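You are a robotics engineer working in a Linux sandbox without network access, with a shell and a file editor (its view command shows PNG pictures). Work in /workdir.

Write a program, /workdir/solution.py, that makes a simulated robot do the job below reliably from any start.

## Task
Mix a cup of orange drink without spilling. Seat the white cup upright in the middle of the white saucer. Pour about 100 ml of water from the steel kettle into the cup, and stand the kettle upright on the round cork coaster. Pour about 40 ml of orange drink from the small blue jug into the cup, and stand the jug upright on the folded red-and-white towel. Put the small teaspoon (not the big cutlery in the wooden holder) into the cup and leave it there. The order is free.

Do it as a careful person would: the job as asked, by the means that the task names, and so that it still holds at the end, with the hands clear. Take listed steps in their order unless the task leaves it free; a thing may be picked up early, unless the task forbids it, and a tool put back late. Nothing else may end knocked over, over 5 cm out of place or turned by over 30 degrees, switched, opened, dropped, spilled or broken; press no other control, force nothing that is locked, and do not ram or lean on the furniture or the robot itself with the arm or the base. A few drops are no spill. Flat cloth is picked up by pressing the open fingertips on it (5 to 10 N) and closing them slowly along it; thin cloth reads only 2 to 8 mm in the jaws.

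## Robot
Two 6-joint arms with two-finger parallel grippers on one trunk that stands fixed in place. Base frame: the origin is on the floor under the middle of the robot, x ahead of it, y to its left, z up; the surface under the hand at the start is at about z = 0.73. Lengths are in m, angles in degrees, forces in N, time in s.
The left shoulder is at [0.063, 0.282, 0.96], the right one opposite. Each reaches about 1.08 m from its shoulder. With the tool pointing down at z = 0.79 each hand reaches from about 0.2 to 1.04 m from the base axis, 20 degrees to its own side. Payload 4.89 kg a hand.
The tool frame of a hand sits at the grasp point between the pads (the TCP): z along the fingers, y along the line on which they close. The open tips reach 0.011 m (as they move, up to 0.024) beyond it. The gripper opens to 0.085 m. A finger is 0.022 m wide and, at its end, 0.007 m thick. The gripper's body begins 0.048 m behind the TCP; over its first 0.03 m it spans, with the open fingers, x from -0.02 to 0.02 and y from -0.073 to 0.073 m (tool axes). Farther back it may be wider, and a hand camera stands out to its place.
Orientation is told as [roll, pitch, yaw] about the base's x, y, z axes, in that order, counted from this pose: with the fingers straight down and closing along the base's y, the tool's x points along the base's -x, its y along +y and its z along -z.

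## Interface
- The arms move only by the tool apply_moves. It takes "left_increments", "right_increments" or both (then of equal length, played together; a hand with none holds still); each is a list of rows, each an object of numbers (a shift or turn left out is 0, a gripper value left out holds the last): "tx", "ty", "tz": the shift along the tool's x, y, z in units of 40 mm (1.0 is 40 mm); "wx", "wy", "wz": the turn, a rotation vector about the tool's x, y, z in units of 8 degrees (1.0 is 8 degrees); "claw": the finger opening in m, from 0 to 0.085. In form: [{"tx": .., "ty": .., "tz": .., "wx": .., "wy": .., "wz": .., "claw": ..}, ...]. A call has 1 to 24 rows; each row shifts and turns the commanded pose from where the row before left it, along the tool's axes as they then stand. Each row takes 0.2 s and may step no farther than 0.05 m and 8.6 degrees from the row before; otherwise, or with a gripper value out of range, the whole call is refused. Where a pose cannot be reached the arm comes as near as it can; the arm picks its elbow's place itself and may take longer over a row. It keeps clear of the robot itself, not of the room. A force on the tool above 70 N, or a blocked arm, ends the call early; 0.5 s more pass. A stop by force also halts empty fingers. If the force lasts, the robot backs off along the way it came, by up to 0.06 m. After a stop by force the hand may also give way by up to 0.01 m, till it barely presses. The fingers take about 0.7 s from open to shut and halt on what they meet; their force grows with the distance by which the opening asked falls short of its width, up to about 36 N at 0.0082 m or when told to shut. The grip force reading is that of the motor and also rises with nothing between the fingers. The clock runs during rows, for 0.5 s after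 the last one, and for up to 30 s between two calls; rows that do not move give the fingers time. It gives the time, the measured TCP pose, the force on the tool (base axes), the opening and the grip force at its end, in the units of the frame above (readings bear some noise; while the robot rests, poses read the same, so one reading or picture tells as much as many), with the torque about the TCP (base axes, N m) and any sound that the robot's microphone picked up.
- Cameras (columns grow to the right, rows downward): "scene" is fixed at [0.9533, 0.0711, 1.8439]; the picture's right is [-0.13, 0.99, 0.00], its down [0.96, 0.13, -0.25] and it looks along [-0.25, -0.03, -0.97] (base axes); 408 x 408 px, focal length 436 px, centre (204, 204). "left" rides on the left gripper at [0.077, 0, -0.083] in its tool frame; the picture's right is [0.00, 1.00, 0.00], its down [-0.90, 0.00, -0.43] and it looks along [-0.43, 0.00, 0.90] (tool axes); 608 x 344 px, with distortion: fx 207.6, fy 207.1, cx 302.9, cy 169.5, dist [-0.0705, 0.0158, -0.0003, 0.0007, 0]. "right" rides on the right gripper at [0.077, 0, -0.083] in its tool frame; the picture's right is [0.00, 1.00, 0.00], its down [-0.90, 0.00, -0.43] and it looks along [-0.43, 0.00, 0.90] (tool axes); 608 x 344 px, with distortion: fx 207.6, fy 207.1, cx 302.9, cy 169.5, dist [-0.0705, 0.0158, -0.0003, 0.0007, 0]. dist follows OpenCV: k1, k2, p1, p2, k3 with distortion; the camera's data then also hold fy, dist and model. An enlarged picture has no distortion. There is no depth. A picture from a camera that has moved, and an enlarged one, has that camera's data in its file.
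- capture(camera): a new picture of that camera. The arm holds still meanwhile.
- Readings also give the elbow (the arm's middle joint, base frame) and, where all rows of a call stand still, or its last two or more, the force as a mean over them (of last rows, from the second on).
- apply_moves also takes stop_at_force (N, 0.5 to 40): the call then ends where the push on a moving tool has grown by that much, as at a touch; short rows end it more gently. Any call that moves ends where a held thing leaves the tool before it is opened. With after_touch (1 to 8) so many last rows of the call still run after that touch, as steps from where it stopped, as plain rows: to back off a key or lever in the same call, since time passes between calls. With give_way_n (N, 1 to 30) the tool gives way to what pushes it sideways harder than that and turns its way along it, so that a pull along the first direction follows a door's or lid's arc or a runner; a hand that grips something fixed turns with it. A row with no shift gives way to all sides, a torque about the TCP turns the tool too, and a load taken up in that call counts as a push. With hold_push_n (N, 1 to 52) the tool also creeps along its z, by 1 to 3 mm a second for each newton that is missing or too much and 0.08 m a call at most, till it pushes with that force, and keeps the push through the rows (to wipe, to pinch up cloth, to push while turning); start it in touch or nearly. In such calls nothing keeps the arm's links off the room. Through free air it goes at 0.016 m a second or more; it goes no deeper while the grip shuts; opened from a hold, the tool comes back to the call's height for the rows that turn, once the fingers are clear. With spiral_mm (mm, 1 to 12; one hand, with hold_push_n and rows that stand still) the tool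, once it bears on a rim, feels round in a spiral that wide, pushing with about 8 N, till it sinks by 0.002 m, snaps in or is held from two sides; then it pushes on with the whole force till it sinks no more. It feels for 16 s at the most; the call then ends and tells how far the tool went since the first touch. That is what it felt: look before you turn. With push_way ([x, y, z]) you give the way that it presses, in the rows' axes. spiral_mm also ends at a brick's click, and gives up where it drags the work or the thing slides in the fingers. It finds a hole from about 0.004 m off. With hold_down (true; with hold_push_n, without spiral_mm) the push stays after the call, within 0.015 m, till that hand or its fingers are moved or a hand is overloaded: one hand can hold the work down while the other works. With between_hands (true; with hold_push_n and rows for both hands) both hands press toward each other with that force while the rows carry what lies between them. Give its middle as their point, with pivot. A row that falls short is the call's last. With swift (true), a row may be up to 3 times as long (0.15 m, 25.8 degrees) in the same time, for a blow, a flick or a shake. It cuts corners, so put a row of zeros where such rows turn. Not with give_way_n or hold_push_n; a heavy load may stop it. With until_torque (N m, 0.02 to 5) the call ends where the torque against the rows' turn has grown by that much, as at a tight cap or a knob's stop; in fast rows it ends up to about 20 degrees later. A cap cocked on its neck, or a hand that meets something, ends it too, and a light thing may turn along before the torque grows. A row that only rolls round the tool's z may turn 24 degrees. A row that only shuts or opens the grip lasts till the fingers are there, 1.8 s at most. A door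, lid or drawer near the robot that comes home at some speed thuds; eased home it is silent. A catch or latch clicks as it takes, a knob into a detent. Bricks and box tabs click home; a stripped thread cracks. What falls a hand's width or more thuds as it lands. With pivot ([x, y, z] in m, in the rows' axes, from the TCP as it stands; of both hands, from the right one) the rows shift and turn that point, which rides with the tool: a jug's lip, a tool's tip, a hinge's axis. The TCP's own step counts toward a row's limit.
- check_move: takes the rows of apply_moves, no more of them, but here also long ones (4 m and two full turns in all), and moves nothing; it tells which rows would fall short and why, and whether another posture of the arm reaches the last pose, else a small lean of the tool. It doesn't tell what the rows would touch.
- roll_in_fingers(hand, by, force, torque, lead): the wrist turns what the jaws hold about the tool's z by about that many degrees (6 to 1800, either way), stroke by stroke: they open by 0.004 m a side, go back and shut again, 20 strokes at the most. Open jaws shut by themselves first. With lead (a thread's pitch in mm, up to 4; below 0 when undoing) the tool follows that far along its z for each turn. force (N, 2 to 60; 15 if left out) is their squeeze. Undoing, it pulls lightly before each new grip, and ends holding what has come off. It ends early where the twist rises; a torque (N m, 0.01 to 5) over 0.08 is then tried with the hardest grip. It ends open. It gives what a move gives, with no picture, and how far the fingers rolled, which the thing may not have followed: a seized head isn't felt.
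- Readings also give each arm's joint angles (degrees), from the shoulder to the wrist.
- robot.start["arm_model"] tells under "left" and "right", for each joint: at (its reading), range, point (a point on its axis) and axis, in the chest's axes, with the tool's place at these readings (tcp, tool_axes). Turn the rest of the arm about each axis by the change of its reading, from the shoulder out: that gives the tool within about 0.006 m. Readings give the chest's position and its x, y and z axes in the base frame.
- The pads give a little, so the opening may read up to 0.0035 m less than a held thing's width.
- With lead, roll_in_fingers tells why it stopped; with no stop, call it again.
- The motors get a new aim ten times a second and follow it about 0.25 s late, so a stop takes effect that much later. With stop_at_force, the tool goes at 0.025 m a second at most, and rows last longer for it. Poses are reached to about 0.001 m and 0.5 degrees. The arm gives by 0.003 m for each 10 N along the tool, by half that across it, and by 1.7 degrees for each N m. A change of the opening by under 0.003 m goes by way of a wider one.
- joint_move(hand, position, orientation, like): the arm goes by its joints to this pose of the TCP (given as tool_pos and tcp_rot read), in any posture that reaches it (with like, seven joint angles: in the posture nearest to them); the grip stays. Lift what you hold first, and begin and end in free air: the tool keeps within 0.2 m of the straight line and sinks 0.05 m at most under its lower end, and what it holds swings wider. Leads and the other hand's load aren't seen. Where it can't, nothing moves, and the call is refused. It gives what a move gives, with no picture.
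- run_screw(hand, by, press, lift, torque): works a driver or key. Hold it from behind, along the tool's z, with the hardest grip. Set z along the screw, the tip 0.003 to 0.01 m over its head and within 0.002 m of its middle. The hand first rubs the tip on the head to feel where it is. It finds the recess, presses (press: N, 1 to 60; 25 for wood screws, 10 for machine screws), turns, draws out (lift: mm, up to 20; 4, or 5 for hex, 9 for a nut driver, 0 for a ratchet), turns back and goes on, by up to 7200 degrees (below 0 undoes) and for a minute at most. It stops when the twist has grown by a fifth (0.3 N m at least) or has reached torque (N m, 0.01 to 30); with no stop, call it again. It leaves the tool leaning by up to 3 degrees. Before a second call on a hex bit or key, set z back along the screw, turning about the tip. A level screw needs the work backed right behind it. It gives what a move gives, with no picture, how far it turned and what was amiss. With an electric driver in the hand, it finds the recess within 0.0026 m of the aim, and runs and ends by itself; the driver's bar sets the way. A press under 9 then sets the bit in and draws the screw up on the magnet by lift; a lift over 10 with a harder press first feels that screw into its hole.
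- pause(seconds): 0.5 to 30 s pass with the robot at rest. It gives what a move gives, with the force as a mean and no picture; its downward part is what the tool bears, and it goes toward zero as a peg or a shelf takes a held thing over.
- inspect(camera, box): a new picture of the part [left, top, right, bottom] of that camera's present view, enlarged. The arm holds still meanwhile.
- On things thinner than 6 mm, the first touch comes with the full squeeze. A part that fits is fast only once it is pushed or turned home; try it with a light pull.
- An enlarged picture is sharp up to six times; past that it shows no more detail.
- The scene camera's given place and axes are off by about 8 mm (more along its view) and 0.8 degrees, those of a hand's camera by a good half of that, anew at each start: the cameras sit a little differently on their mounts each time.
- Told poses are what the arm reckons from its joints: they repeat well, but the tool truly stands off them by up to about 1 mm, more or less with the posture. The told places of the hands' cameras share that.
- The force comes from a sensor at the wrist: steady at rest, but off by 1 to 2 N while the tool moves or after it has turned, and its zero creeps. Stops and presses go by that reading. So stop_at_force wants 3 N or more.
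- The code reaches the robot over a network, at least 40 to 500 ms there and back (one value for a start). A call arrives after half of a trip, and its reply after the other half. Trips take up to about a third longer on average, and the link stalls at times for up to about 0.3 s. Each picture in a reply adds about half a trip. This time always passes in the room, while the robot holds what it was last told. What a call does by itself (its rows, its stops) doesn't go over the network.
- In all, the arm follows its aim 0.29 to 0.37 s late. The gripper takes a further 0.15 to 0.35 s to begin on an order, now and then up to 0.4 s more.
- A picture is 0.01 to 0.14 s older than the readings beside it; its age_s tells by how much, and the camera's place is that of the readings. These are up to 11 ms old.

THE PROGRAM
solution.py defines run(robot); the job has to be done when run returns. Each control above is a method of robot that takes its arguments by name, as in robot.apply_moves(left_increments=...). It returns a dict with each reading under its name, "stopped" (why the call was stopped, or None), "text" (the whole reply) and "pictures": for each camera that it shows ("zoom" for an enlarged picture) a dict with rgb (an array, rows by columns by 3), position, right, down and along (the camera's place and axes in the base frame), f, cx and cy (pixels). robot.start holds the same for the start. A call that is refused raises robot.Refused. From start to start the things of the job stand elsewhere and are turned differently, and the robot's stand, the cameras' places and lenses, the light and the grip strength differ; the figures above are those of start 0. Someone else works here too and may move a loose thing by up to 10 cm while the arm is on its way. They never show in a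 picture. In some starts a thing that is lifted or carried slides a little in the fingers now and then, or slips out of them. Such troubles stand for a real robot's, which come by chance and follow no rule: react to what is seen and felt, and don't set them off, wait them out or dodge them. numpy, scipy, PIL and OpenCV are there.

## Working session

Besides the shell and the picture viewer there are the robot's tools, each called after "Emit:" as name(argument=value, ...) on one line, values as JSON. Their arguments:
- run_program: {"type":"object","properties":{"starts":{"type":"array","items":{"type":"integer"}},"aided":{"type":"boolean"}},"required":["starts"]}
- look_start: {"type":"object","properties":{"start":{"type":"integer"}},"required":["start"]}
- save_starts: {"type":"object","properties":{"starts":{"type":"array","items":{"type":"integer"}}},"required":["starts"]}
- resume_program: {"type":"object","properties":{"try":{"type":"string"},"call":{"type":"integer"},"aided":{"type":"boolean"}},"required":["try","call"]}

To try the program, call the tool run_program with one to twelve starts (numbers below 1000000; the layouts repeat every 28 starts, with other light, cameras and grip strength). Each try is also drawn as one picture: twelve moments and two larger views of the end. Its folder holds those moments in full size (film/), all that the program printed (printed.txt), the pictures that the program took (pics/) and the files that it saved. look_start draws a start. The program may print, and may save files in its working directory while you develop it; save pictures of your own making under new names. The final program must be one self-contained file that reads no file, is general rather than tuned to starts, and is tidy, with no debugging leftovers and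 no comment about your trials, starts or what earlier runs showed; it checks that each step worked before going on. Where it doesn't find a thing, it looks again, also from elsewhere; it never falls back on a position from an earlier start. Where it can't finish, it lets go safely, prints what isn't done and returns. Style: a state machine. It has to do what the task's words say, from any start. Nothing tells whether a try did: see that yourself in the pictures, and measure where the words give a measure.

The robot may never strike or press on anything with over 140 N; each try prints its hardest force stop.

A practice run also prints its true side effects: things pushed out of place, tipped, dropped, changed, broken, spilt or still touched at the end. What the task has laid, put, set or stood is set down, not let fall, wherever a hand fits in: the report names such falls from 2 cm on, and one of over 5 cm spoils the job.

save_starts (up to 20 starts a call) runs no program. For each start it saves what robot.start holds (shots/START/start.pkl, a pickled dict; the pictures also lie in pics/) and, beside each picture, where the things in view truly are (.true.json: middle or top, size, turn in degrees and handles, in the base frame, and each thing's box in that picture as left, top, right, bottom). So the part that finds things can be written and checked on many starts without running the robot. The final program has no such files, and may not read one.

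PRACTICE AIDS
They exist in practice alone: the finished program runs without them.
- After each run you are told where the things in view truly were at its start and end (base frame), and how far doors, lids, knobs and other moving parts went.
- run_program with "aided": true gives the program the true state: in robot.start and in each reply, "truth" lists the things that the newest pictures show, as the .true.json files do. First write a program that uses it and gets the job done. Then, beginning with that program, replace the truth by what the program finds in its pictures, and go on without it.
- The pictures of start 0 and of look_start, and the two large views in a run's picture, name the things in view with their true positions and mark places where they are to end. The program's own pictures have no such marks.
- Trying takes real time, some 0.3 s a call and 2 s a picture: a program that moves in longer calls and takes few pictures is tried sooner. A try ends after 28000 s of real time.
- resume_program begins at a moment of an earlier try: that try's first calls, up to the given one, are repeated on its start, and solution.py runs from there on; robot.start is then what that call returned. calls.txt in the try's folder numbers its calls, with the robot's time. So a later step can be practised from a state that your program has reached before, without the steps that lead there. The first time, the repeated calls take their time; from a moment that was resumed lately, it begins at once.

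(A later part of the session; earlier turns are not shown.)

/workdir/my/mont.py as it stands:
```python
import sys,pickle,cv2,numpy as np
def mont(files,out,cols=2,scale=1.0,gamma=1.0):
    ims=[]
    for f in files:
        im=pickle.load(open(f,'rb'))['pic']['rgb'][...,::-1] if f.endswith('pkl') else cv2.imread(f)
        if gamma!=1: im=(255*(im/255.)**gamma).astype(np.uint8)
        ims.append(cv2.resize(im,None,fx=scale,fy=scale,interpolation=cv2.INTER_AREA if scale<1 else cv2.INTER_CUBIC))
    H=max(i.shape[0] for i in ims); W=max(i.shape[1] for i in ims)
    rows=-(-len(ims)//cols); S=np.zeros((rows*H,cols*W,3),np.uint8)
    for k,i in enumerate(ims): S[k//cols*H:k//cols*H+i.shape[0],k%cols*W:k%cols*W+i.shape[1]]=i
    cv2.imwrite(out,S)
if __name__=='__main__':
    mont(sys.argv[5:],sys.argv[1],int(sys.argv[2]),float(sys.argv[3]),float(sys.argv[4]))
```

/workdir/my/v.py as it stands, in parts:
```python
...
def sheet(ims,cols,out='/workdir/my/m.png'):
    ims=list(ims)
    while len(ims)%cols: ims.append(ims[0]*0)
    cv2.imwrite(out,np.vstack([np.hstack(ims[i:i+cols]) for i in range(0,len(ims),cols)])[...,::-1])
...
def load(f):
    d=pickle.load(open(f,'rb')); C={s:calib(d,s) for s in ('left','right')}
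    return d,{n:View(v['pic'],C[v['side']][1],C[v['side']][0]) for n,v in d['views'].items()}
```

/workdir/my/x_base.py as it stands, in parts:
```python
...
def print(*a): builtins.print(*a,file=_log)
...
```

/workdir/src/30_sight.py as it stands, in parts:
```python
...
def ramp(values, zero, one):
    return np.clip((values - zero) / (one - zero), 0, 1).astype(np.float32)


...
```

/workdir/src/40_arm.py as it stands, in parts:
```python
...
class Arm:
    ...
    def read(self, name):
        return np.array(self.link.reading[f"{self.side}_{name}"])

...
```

View /workdir/my/m.png

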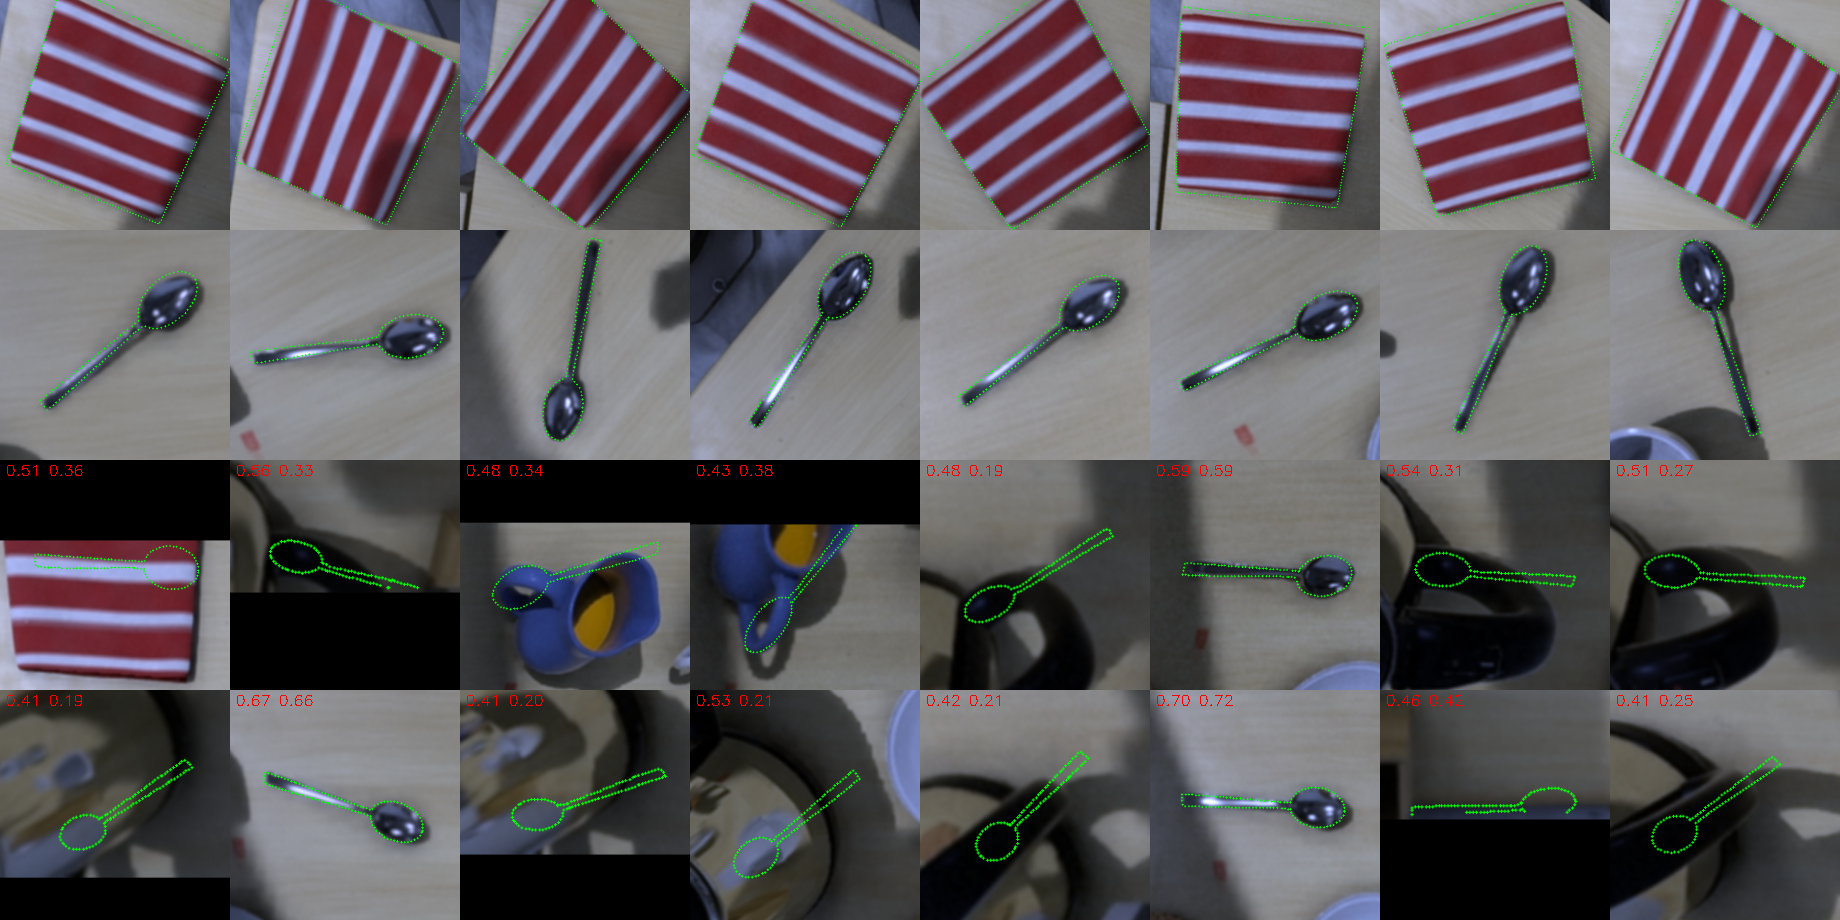

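```bash
cd /workdir && cat > my/t.py <<'E'
exec(open('my/v.py').read())
D=[load(f) for f in sorted(glob.glob('runs/01[34]_*/data.pkl'))]
def g(x,lo,hi): return cv2.applyColorMap((ramp(x,lo,hi)*255).astype(np.uint8),cv2.COLORMAP_JET)[...,::-1]
ims=[]
for d,V in D[:4]:
    v=V['look_electric kettle']; ims+=[np.clip(v.colour*170,0,255).astype(np.uint8),g(v.redness,-0.3,0.3),g(v.blueness,-0.4,0.4)]
H=min(i.shape[0] for i in ims); W=min(i.shape[1] for i in ims)
sheet([i[:H,:W] for i in ims],3)
s=pickle.load(open('shots/0/start.pkl','rb')); print(s['arm_model']['left']['range'],s['arm_model']['right']['range']); print({k:v for k,v in s['pictures']['left'].items() if k!='rgb'})
E
python3 my/t.py
```

```text
[[-170.0, 170.0], [-95.0, 112.0], [0.0, 0.0], [2.0, 164.0], [-66.0, 273.0], [-170.0, 170.0], [-175.0, 175.0]] [[-170.0, 170.0], [-95.0, 112.0], [0.0, 0.0], [2.0, 164.0], [-66.0, 273.0], [-170.0, 170.0], [-175.0, 175.0]]
{'position': array([0.49, 0.3 , 1.17]), 'right': array([-0.,  1., -0.]), 'down': array([0.9 , 0.  , 0.43]), 'along': array([ 0.43, -0.  , -0.9 ]), 'f': 207.6, 'cx': 302.9, 'cy': 169.5, 'fy': 207.1, 'dist': array([-0.07,  0.02, -0.  ,  0.  ,  0.  ]), 'model': 'radial', 'age_s': 0.034}
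```

View /workdir/my/m.png

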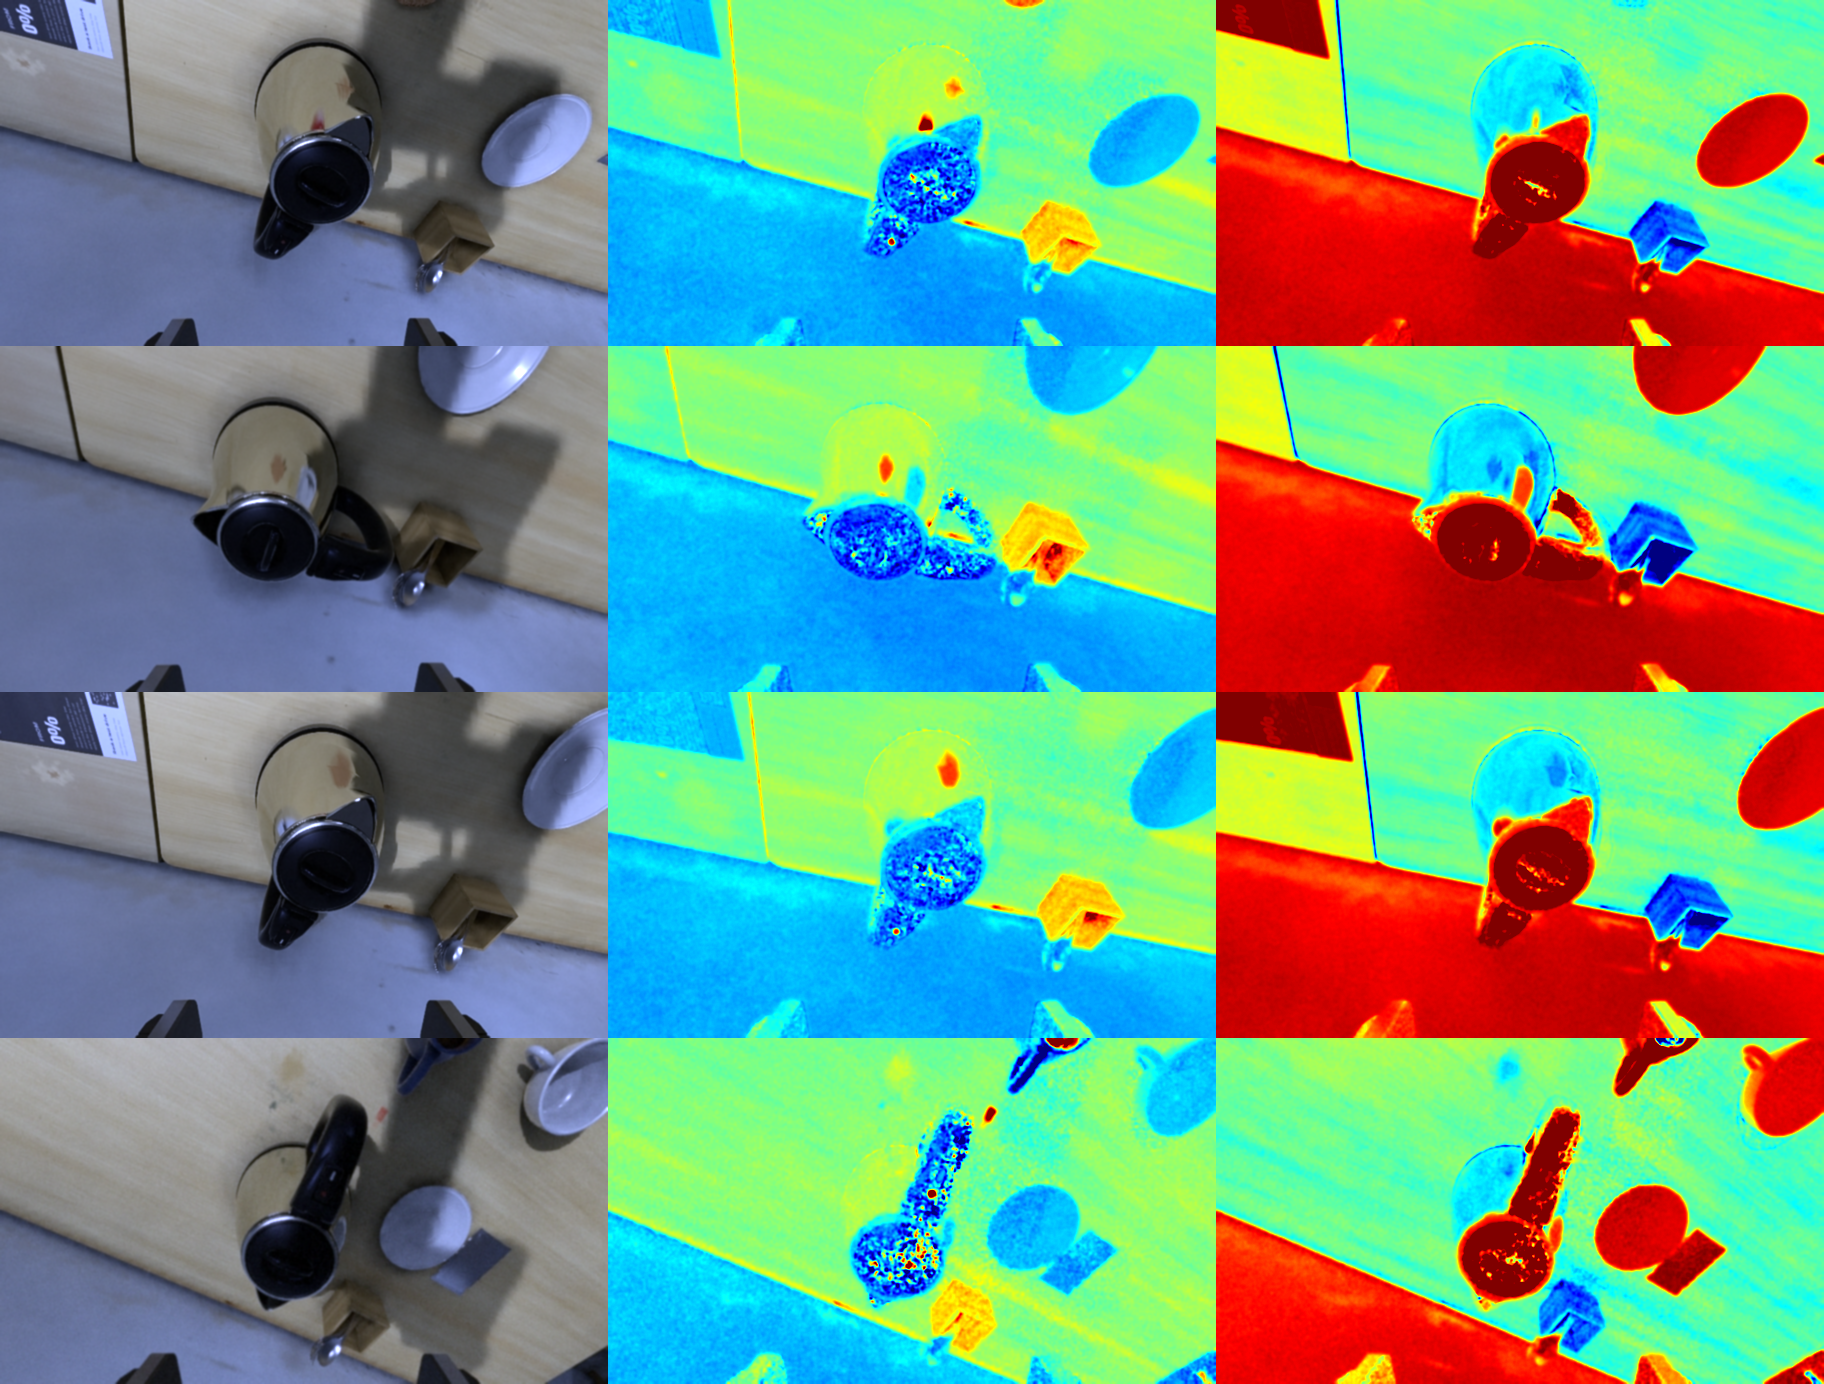

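```bash
cd /workdir && for f in my/e5.py my/e6.py my/e9.py my/e10.py; do echo "--- $f"; cat $f; done; cat runs/008_start22/log.txt 2>/dev/null | tail -40 | cut -c1-200; ls runs/011_start1 runs/012_start1
```

```text
--- my/e5.py
def run(robot):
    b=B(robot); h='right'
    sp=cup_to_saucer(b,robot,side=30)
    k=T(robot.start,'electric kettle'); u=e(k['yaw']); ax=np.array(k['centre'])-0.0365*u; ax[2]=0.73
    def st(tag):
        l=b.last; t=T(l,'electric kettle'); print(tag,l['time_s'],'F',l[h+'_ft_force'],'M',l[h+'_moment'],'w',l[h+'_grip_width'],t and (t['tilt'],t['yaw'],t['centre']),l.get('sound'))
    b.look('left',sp+[-0.12,0.10,0.22],sp+[0,0,0.05],-40); b.show('left')
    b.snap('left','empty',[200,110,405,230])
    jmove(b,h,ik(h,[0.7,-0.29,1.1],frame([1,0,0],Z),1))
    K=H(ax,rot(Z,k['yaw'])); G=H([0.147,0.022,0.145],frame([0,1,0],Z))
    goH(b,h,K@G@H([0,0,-0.09],np.eye(3)),claw=0.06); goH(b,h,K@G,step=0.015); b.grip(h,0); st('grip')
    goH(b,h,H(Z*0.06,np.eye(3))@K@G,step=0.005); st('lift')
    L=[-0.08,0,0.187]; yaw=-90
    def P(t,back=0.02):
        z=max(0.035+0.187*math.cos(math.radians(t))+0.007,0.069+0.035)
        return vessel_pose(L,sp+e(yaw)*back+Z*z,yaw,t)@G
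    goH(b,h,P(0,0.12),step=0.015,ang=2); st('over')
    for t in (10,20,30,35,40,45,48,51,54,56,58,60,62):
        goH(b,h,P(t,max(0.025,0.12-t*0.003)),step=0.005,ang=1); b.last=robot.pause(seconds=1); st(t)
        if t>=40: b.snap('left','p%d'%t,[150,85,455,255]); print(brief(b.last,'cup'))
    goH(b,h,P(30,0.03),step=0.01,ang=3); st('back')
    b.snap('left','full',[200,110,405,230])
    print(b.last['text'][-300:]); print(b.last['truth'])
--- my/e6.py
def run(robot):
    b=B(robot); h='right'; sp=np.array([0.761,0.147,0.735])
    def st(tag):
        l=b.last; t=T(l,'electric kettle'); K=kettle_true(l); print(tag,l['time_s'],'F',l[h+'_ft_force'],'M',l[h+'_moment'],'w',l[h+'_grip_width'],(t['tilt'],t['yaw']),np.round(math.degrees(math.acos(K[2,2])),1),np.round((K@[-0.08,0,0.187,1])[:3]-sp,3),l.get('sound'))
    b.look('left',sp+[-0.13,0.13,0.24],sp+[0,0,0.16],-45); b.show('left')
    b.snap('left','wide')
    for i in range(14):
        K=kettle_true(b.last); lip=(K@[-0.08,0,0.187,1])[:3]; p,R=b.pose(h)
        want=sp+[0,-0.02,0.115]
        Q=rot([1,0,0],-2 if i else 0)
        b.go(h,want+Q@(p-lip),Q@R,step=0.004,ang=1); st(i)
        b.snap('left','p%d'%i,[180,20,425,200])
        if i>1: b.last=robot.pause(seconds=2); b.snap('left','q%d'%i,[180,20,425,200])
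        if T(b.last,'electric kettle')['tilt']>=71: break
    lip=want; p,R=b.pose(h); Q=rot([1,0,0],10); b.go(h,want+Z*0.02+Q@(p-lip),Q@R,step=0.01,ang=2); st('back')
    b.snap('left','full',[240,40,365,130])
--- my/e9.py
def run(robot):
    b=B(robot); h='left'; sp=np.array([0.726,0.245,0.735])
    def st(tag):
        l=b.last; t=T(l,'milk jug'); R=b.pose(h)[1]; print(tag,'F',l[h+'_ft_force'],'My %.2f'%(R[:,1]@l[h+'_moment']),'w',l[h+'_grip_width'],l[h+'_finger_force'],t and (t['tilt'],t['yaw'],t['centre']))
    b.snap('scene','s')
    b.last=robot.pause(seconds=0.5)
    for z,lean in ((0.066,0),(0.058,0),(0.052,0),(0.052,20),(0.046,30),(0.058,20)):
        j=T(b.last,'milk jug'); u=e(j['yaw']); ax=np.array(j['centre'])-0.0198*u; ax[2]=0.73
        K=H(ax,rot(Z,j['yaw'])); G=H([0,0,z],rot([0,1,0],lean)@frame(-Z,[1,0,0])); print('---',z,lean)
        goH(b,h,K@G@H([0,0,-0.12],np.eye(3)),claw=0.085); goH(b,h,K@G@H([0,0,-0.02],np.eye(3)),step=0.015); goH(b,h,K@G,step=0.005,stop_at_force=6); st('at'); b.grip(h,0); st('grip')
        goH(b,h,H(Z*0.04,np.eye(3))@K@G,step=0.005); st('lift')
        goH(b,h,H(Z*0.05,np.eye(3))@K@H([0,0,0],rot([0,1,0],-40))@G,step=0.01,ang=3); st('40')
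        goH(b,h,H(Z*0.04,np.eye(3))@K@G,step=0.01,ang=3)
        if z==0.058 and lean==20: break
        goH(b,h,K@G,step=0.005); st('down')
        goH(b,h,K@H([0,0,0],rot([0,1,0],-8))@G,ang=1); st('twist'); goH(b,h,K@G,ang=1)
        b.grip(h,0.085); goH(b,h,K@G@H([0,0,-0.12],np.eye(3)),step=0.015)
    L=[-0.0395,0,0.1]; yaw=130
    def P(t,back=0.02):
        z=max(0.04+0.1*math.cos(math.radians(t)),0.064+0.025)
        return vessel_pose(L,sp+e(yaw)*back+Z*z,yaw,t)@G
    goH(b,h,P(0,0.06),step=0.015,ang=3); st('over')
    b.look('right',sp+e(-130)*0.2+Z*0.3,sp+Z*0.11,50); b.show('right')
    for t in (30,45,50,53,56,59,62,65):
        goH(b,h,P(t),step=0.005,ang=1.5); st(t)
        if t>45: zoom(b,'right','p%d'%t,sp+Z*0.07,0.075); b.last=robot.pause(seconds=2); zoom(b,'right','q%d'%t,sp+Z*0.07,0.075)
    goH(b,h,P(20,0.04),step=0.01,ang=3); st('back')
    goH(b,h,H([-0.15,0.15,0.05],np.eye(3))@P(0,0.06),step=0.01,ang=3); st('back')
    zoom(b,'right','full',sp+Z*0.05,0.06)
--- my/e10.py
def run(robot):
    b=B(robot); h='left'; sp=np.array([0.726,0.245,0.735])
    def st(tag):
        l=b.last; t=T(l,'milk jug'); print(tag,l['time_s'],t and (t['tilt'],t['yaw'],t['centre']))
    G=H([0,0,0.061],rot([0,1,0],20)@frame(-Z,[1,0,0]))
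    L=[-0.0395,0,0.1]; yaw=130
    def P(t,back=0.02):
        z=max(0.04+0.1*math.cos(math.radians(t)),0.064+0.025)
        return vessel_pose(L,sp+e(yaw)*back+Z*z,yaw,t)@G
    b.look('right',sp+e(-135)*0.28+Z*0.36,sp+Z*0.11,45); b.show('right')
    for t in (30,45,50,53,56,59,62,65):
        goH(b,h,P(t),step=0.005,ang=1.5); st(t)
        if t>45: zoom(b,'right','p%d'%t,sp+Z*0.07,0.075); b.last=robot.pause(seconds=2); zoom(b,'right','q%d'%t,sp+Z*0.07,0.075)
    goH(b,h,P(20,0.04),step=0.01,ang=3); st('back')
    goH(b,h,H([-0.15,0.15,0.05],np.eye(3))@P(0,0.06),step=0.01,ang=3); st('back')
    zoom(b,'right','full',sp+Z*0.05,0.06)
 t 83.9 [0.7107, 0.1971, 0.9632] [0.4, -40.6, -45.2] F [-0.7, -0.6, -4.2] M [-0.2, -0.33, 0.1] w 0.0299 0.1 q [-2.3, 21.1, 0.0, 110.4, 161.9, 61.7, -39.5]
0 86.9 F [-1.2, 3.5, -12.6] M [-0.15, -0.06, -0.47] w 0.0287 (56, -97.0) 56.1 [ 0.002 -0.021  0.115] None
1 88.5 F [-1.4, 2.6, -13.6] M [-0.07, -0.25, -0.37] w 0.0293 (58, -98.0) 57.7 [ 0.    -0.019  0.116] None
2 90.0 F [-1.1, 3.3, -12.6] M [-0.04, -0.08, -0.46] w 0.0293 (59, -99.0) 59.3 [ 0.002 -0.019  0.116] None
3 94.2 F [-1.2, 3.1, -13.2] M [0.03, -0.15, -0.43] w 0.0293 (61, -101.0) 61.2 [ 0.001 -0.019  0.115] None
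4 98.5 F [-0.4, 3.2, -12.7] M [0.12, -0.07, -0.43] w 0.0287 (63, -101.0) 62.8 [-0.001 -0.019  0.116] None
5 102.8 F [-0.7, 3.3, -13.4] M [0.2, -0.2, -0.47] w 0.0287 (65, -102.0) 65.0 [ 0.    -0.019  0.116] None
6 107.2 F [-0.6, 3.2, -13.3] M [0.24, -0.18, -0.43] w 0.0287 (67, -104.0) 67.1 [ 0.001 -0.019  0.115] None
7 111.3 F [-0.4, 3.9, -12.4] M [0.33, -0.09, -0.55] w 0.0287 (69, -105.0) 68.7 [-0.    -0.02   0.116] None
8 115.6 F [-1.1, 3.1, -12.7] M [0.35, -0.18, -0.44] w 0.0287 (71, -108.0) 70.3 [ 0.004 -0.019  0.115] None
back 120.3 F [-1.4, 3.5, -11.6] M [0.07, -0.08, -0.5] w 0.0284 (62, -103.0) 61.5 [ 0.004 -0.023  0.132] None
runs/011_start1:
calls.txt
film
film.png
full.pkl
log.txt
p50.pkl
p53.pkl
p56.pkl
p59.pkl
p62.pkl
p65.pkl
pics
printed.txt
q50.pkl
q53.pkl
q56.pkl
q59.pkl
q62.pkl
q65.pkl
s.pkl
solution.py

runs/012_start1:
calls.txt
film
film.png
full.pkl
log.txt
p50.pkl
p53.pkl
p56.pkl
p59.pkl
p62.pkl
p65.pkl
pics
printed.txt
q50.pkl
q53.pkl
q56.pkl
q59.pkl
q62.pkl
q65.pkl
solution.py
```

```bash
cd /workdir && grep -A7 -- "--- 0.058 20\|--- 0.066" runs/011_start1/log.txt | cut -c1-150; python3 my/mont.py my/m.png 3 1 1 runs/012_start1/q56.pkl runs/012_start1/q59.pkl runs/012_start1/p62.pkl runs/012_start1/q62.pkl runs/012_start1/q65.pkl runs/012_start1/full.pkl
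```

```text
--- 0.066 0
at F [0.1, 0.2, 0.4] My -0.02 w 0.0851 0.1 (0, 140.0, [0.576, 0.005, 0.78])
grip F [0.5, -0.2, -0.9] My 0.08 w 0.0696 35.6 (0, 140.0, [0.576, 0.005, 0.78])
lift F [-0.1, 0.5, -3.9] My -0.09 w 0.0696 35.9 (0, 140.0, [0.576, 0.004, 0.821])
40 F [0.5, 1.6, -4.5] My -0.07 w 0.0696 35.6 (40, 140.0, [0.604, -0.02, 0.83])
down F [-0.3, 0.8, -3.5] My -0.13 w 0.0696 36.0 (0, 140.0, [0.576, 0.005, 0.78])
twist F [-2.2, 3.1, 3.9] My -0.11 w 0.0696 35.8 (7, 140.0, [0.581, 0.0, 0.785])
off left 0.0031 0.5 [27.2, 30.3, 0.0, 85.7, 116.0, 89.5, -13.0]
--
--- 0.058 20
STOP stopped in row 5 (left hand): the force on the tool changed by as much as was asked; the commanded pose now lies on the row's line, as far along 
at F [0.2, -0.1, 0.2] My 0.03 w 0.0851 0.1 (0, 136.0, [0.596, -0.01, 0.78])
grip F [-0.4, 0.3, 6.0] My 0.08 w 0.0717 35.5 (0, 136.0, [0.596, -0.011, 0.78])
off left 0.0036 0.5 [25.9, 35.8, 0.0, 100.6, 155.0, 84.0, -17.0]
lift F [-0.4, 0.6, -4.4] My -0.16 w 0.0717 35.7 (1, 136.0, [0.597, -0.012, 0.813])
40 F [0.0, 1.6, -3.8] My -0.22 w 0.0717 35.4 (40, 136.0, [0.621, -0.036, 0.829])
over F [0.2, -0.6, -3.8] My 0.03 w 0.0717 35.3 (1, 130.0, [0.65, 0.335, 0.822])
```

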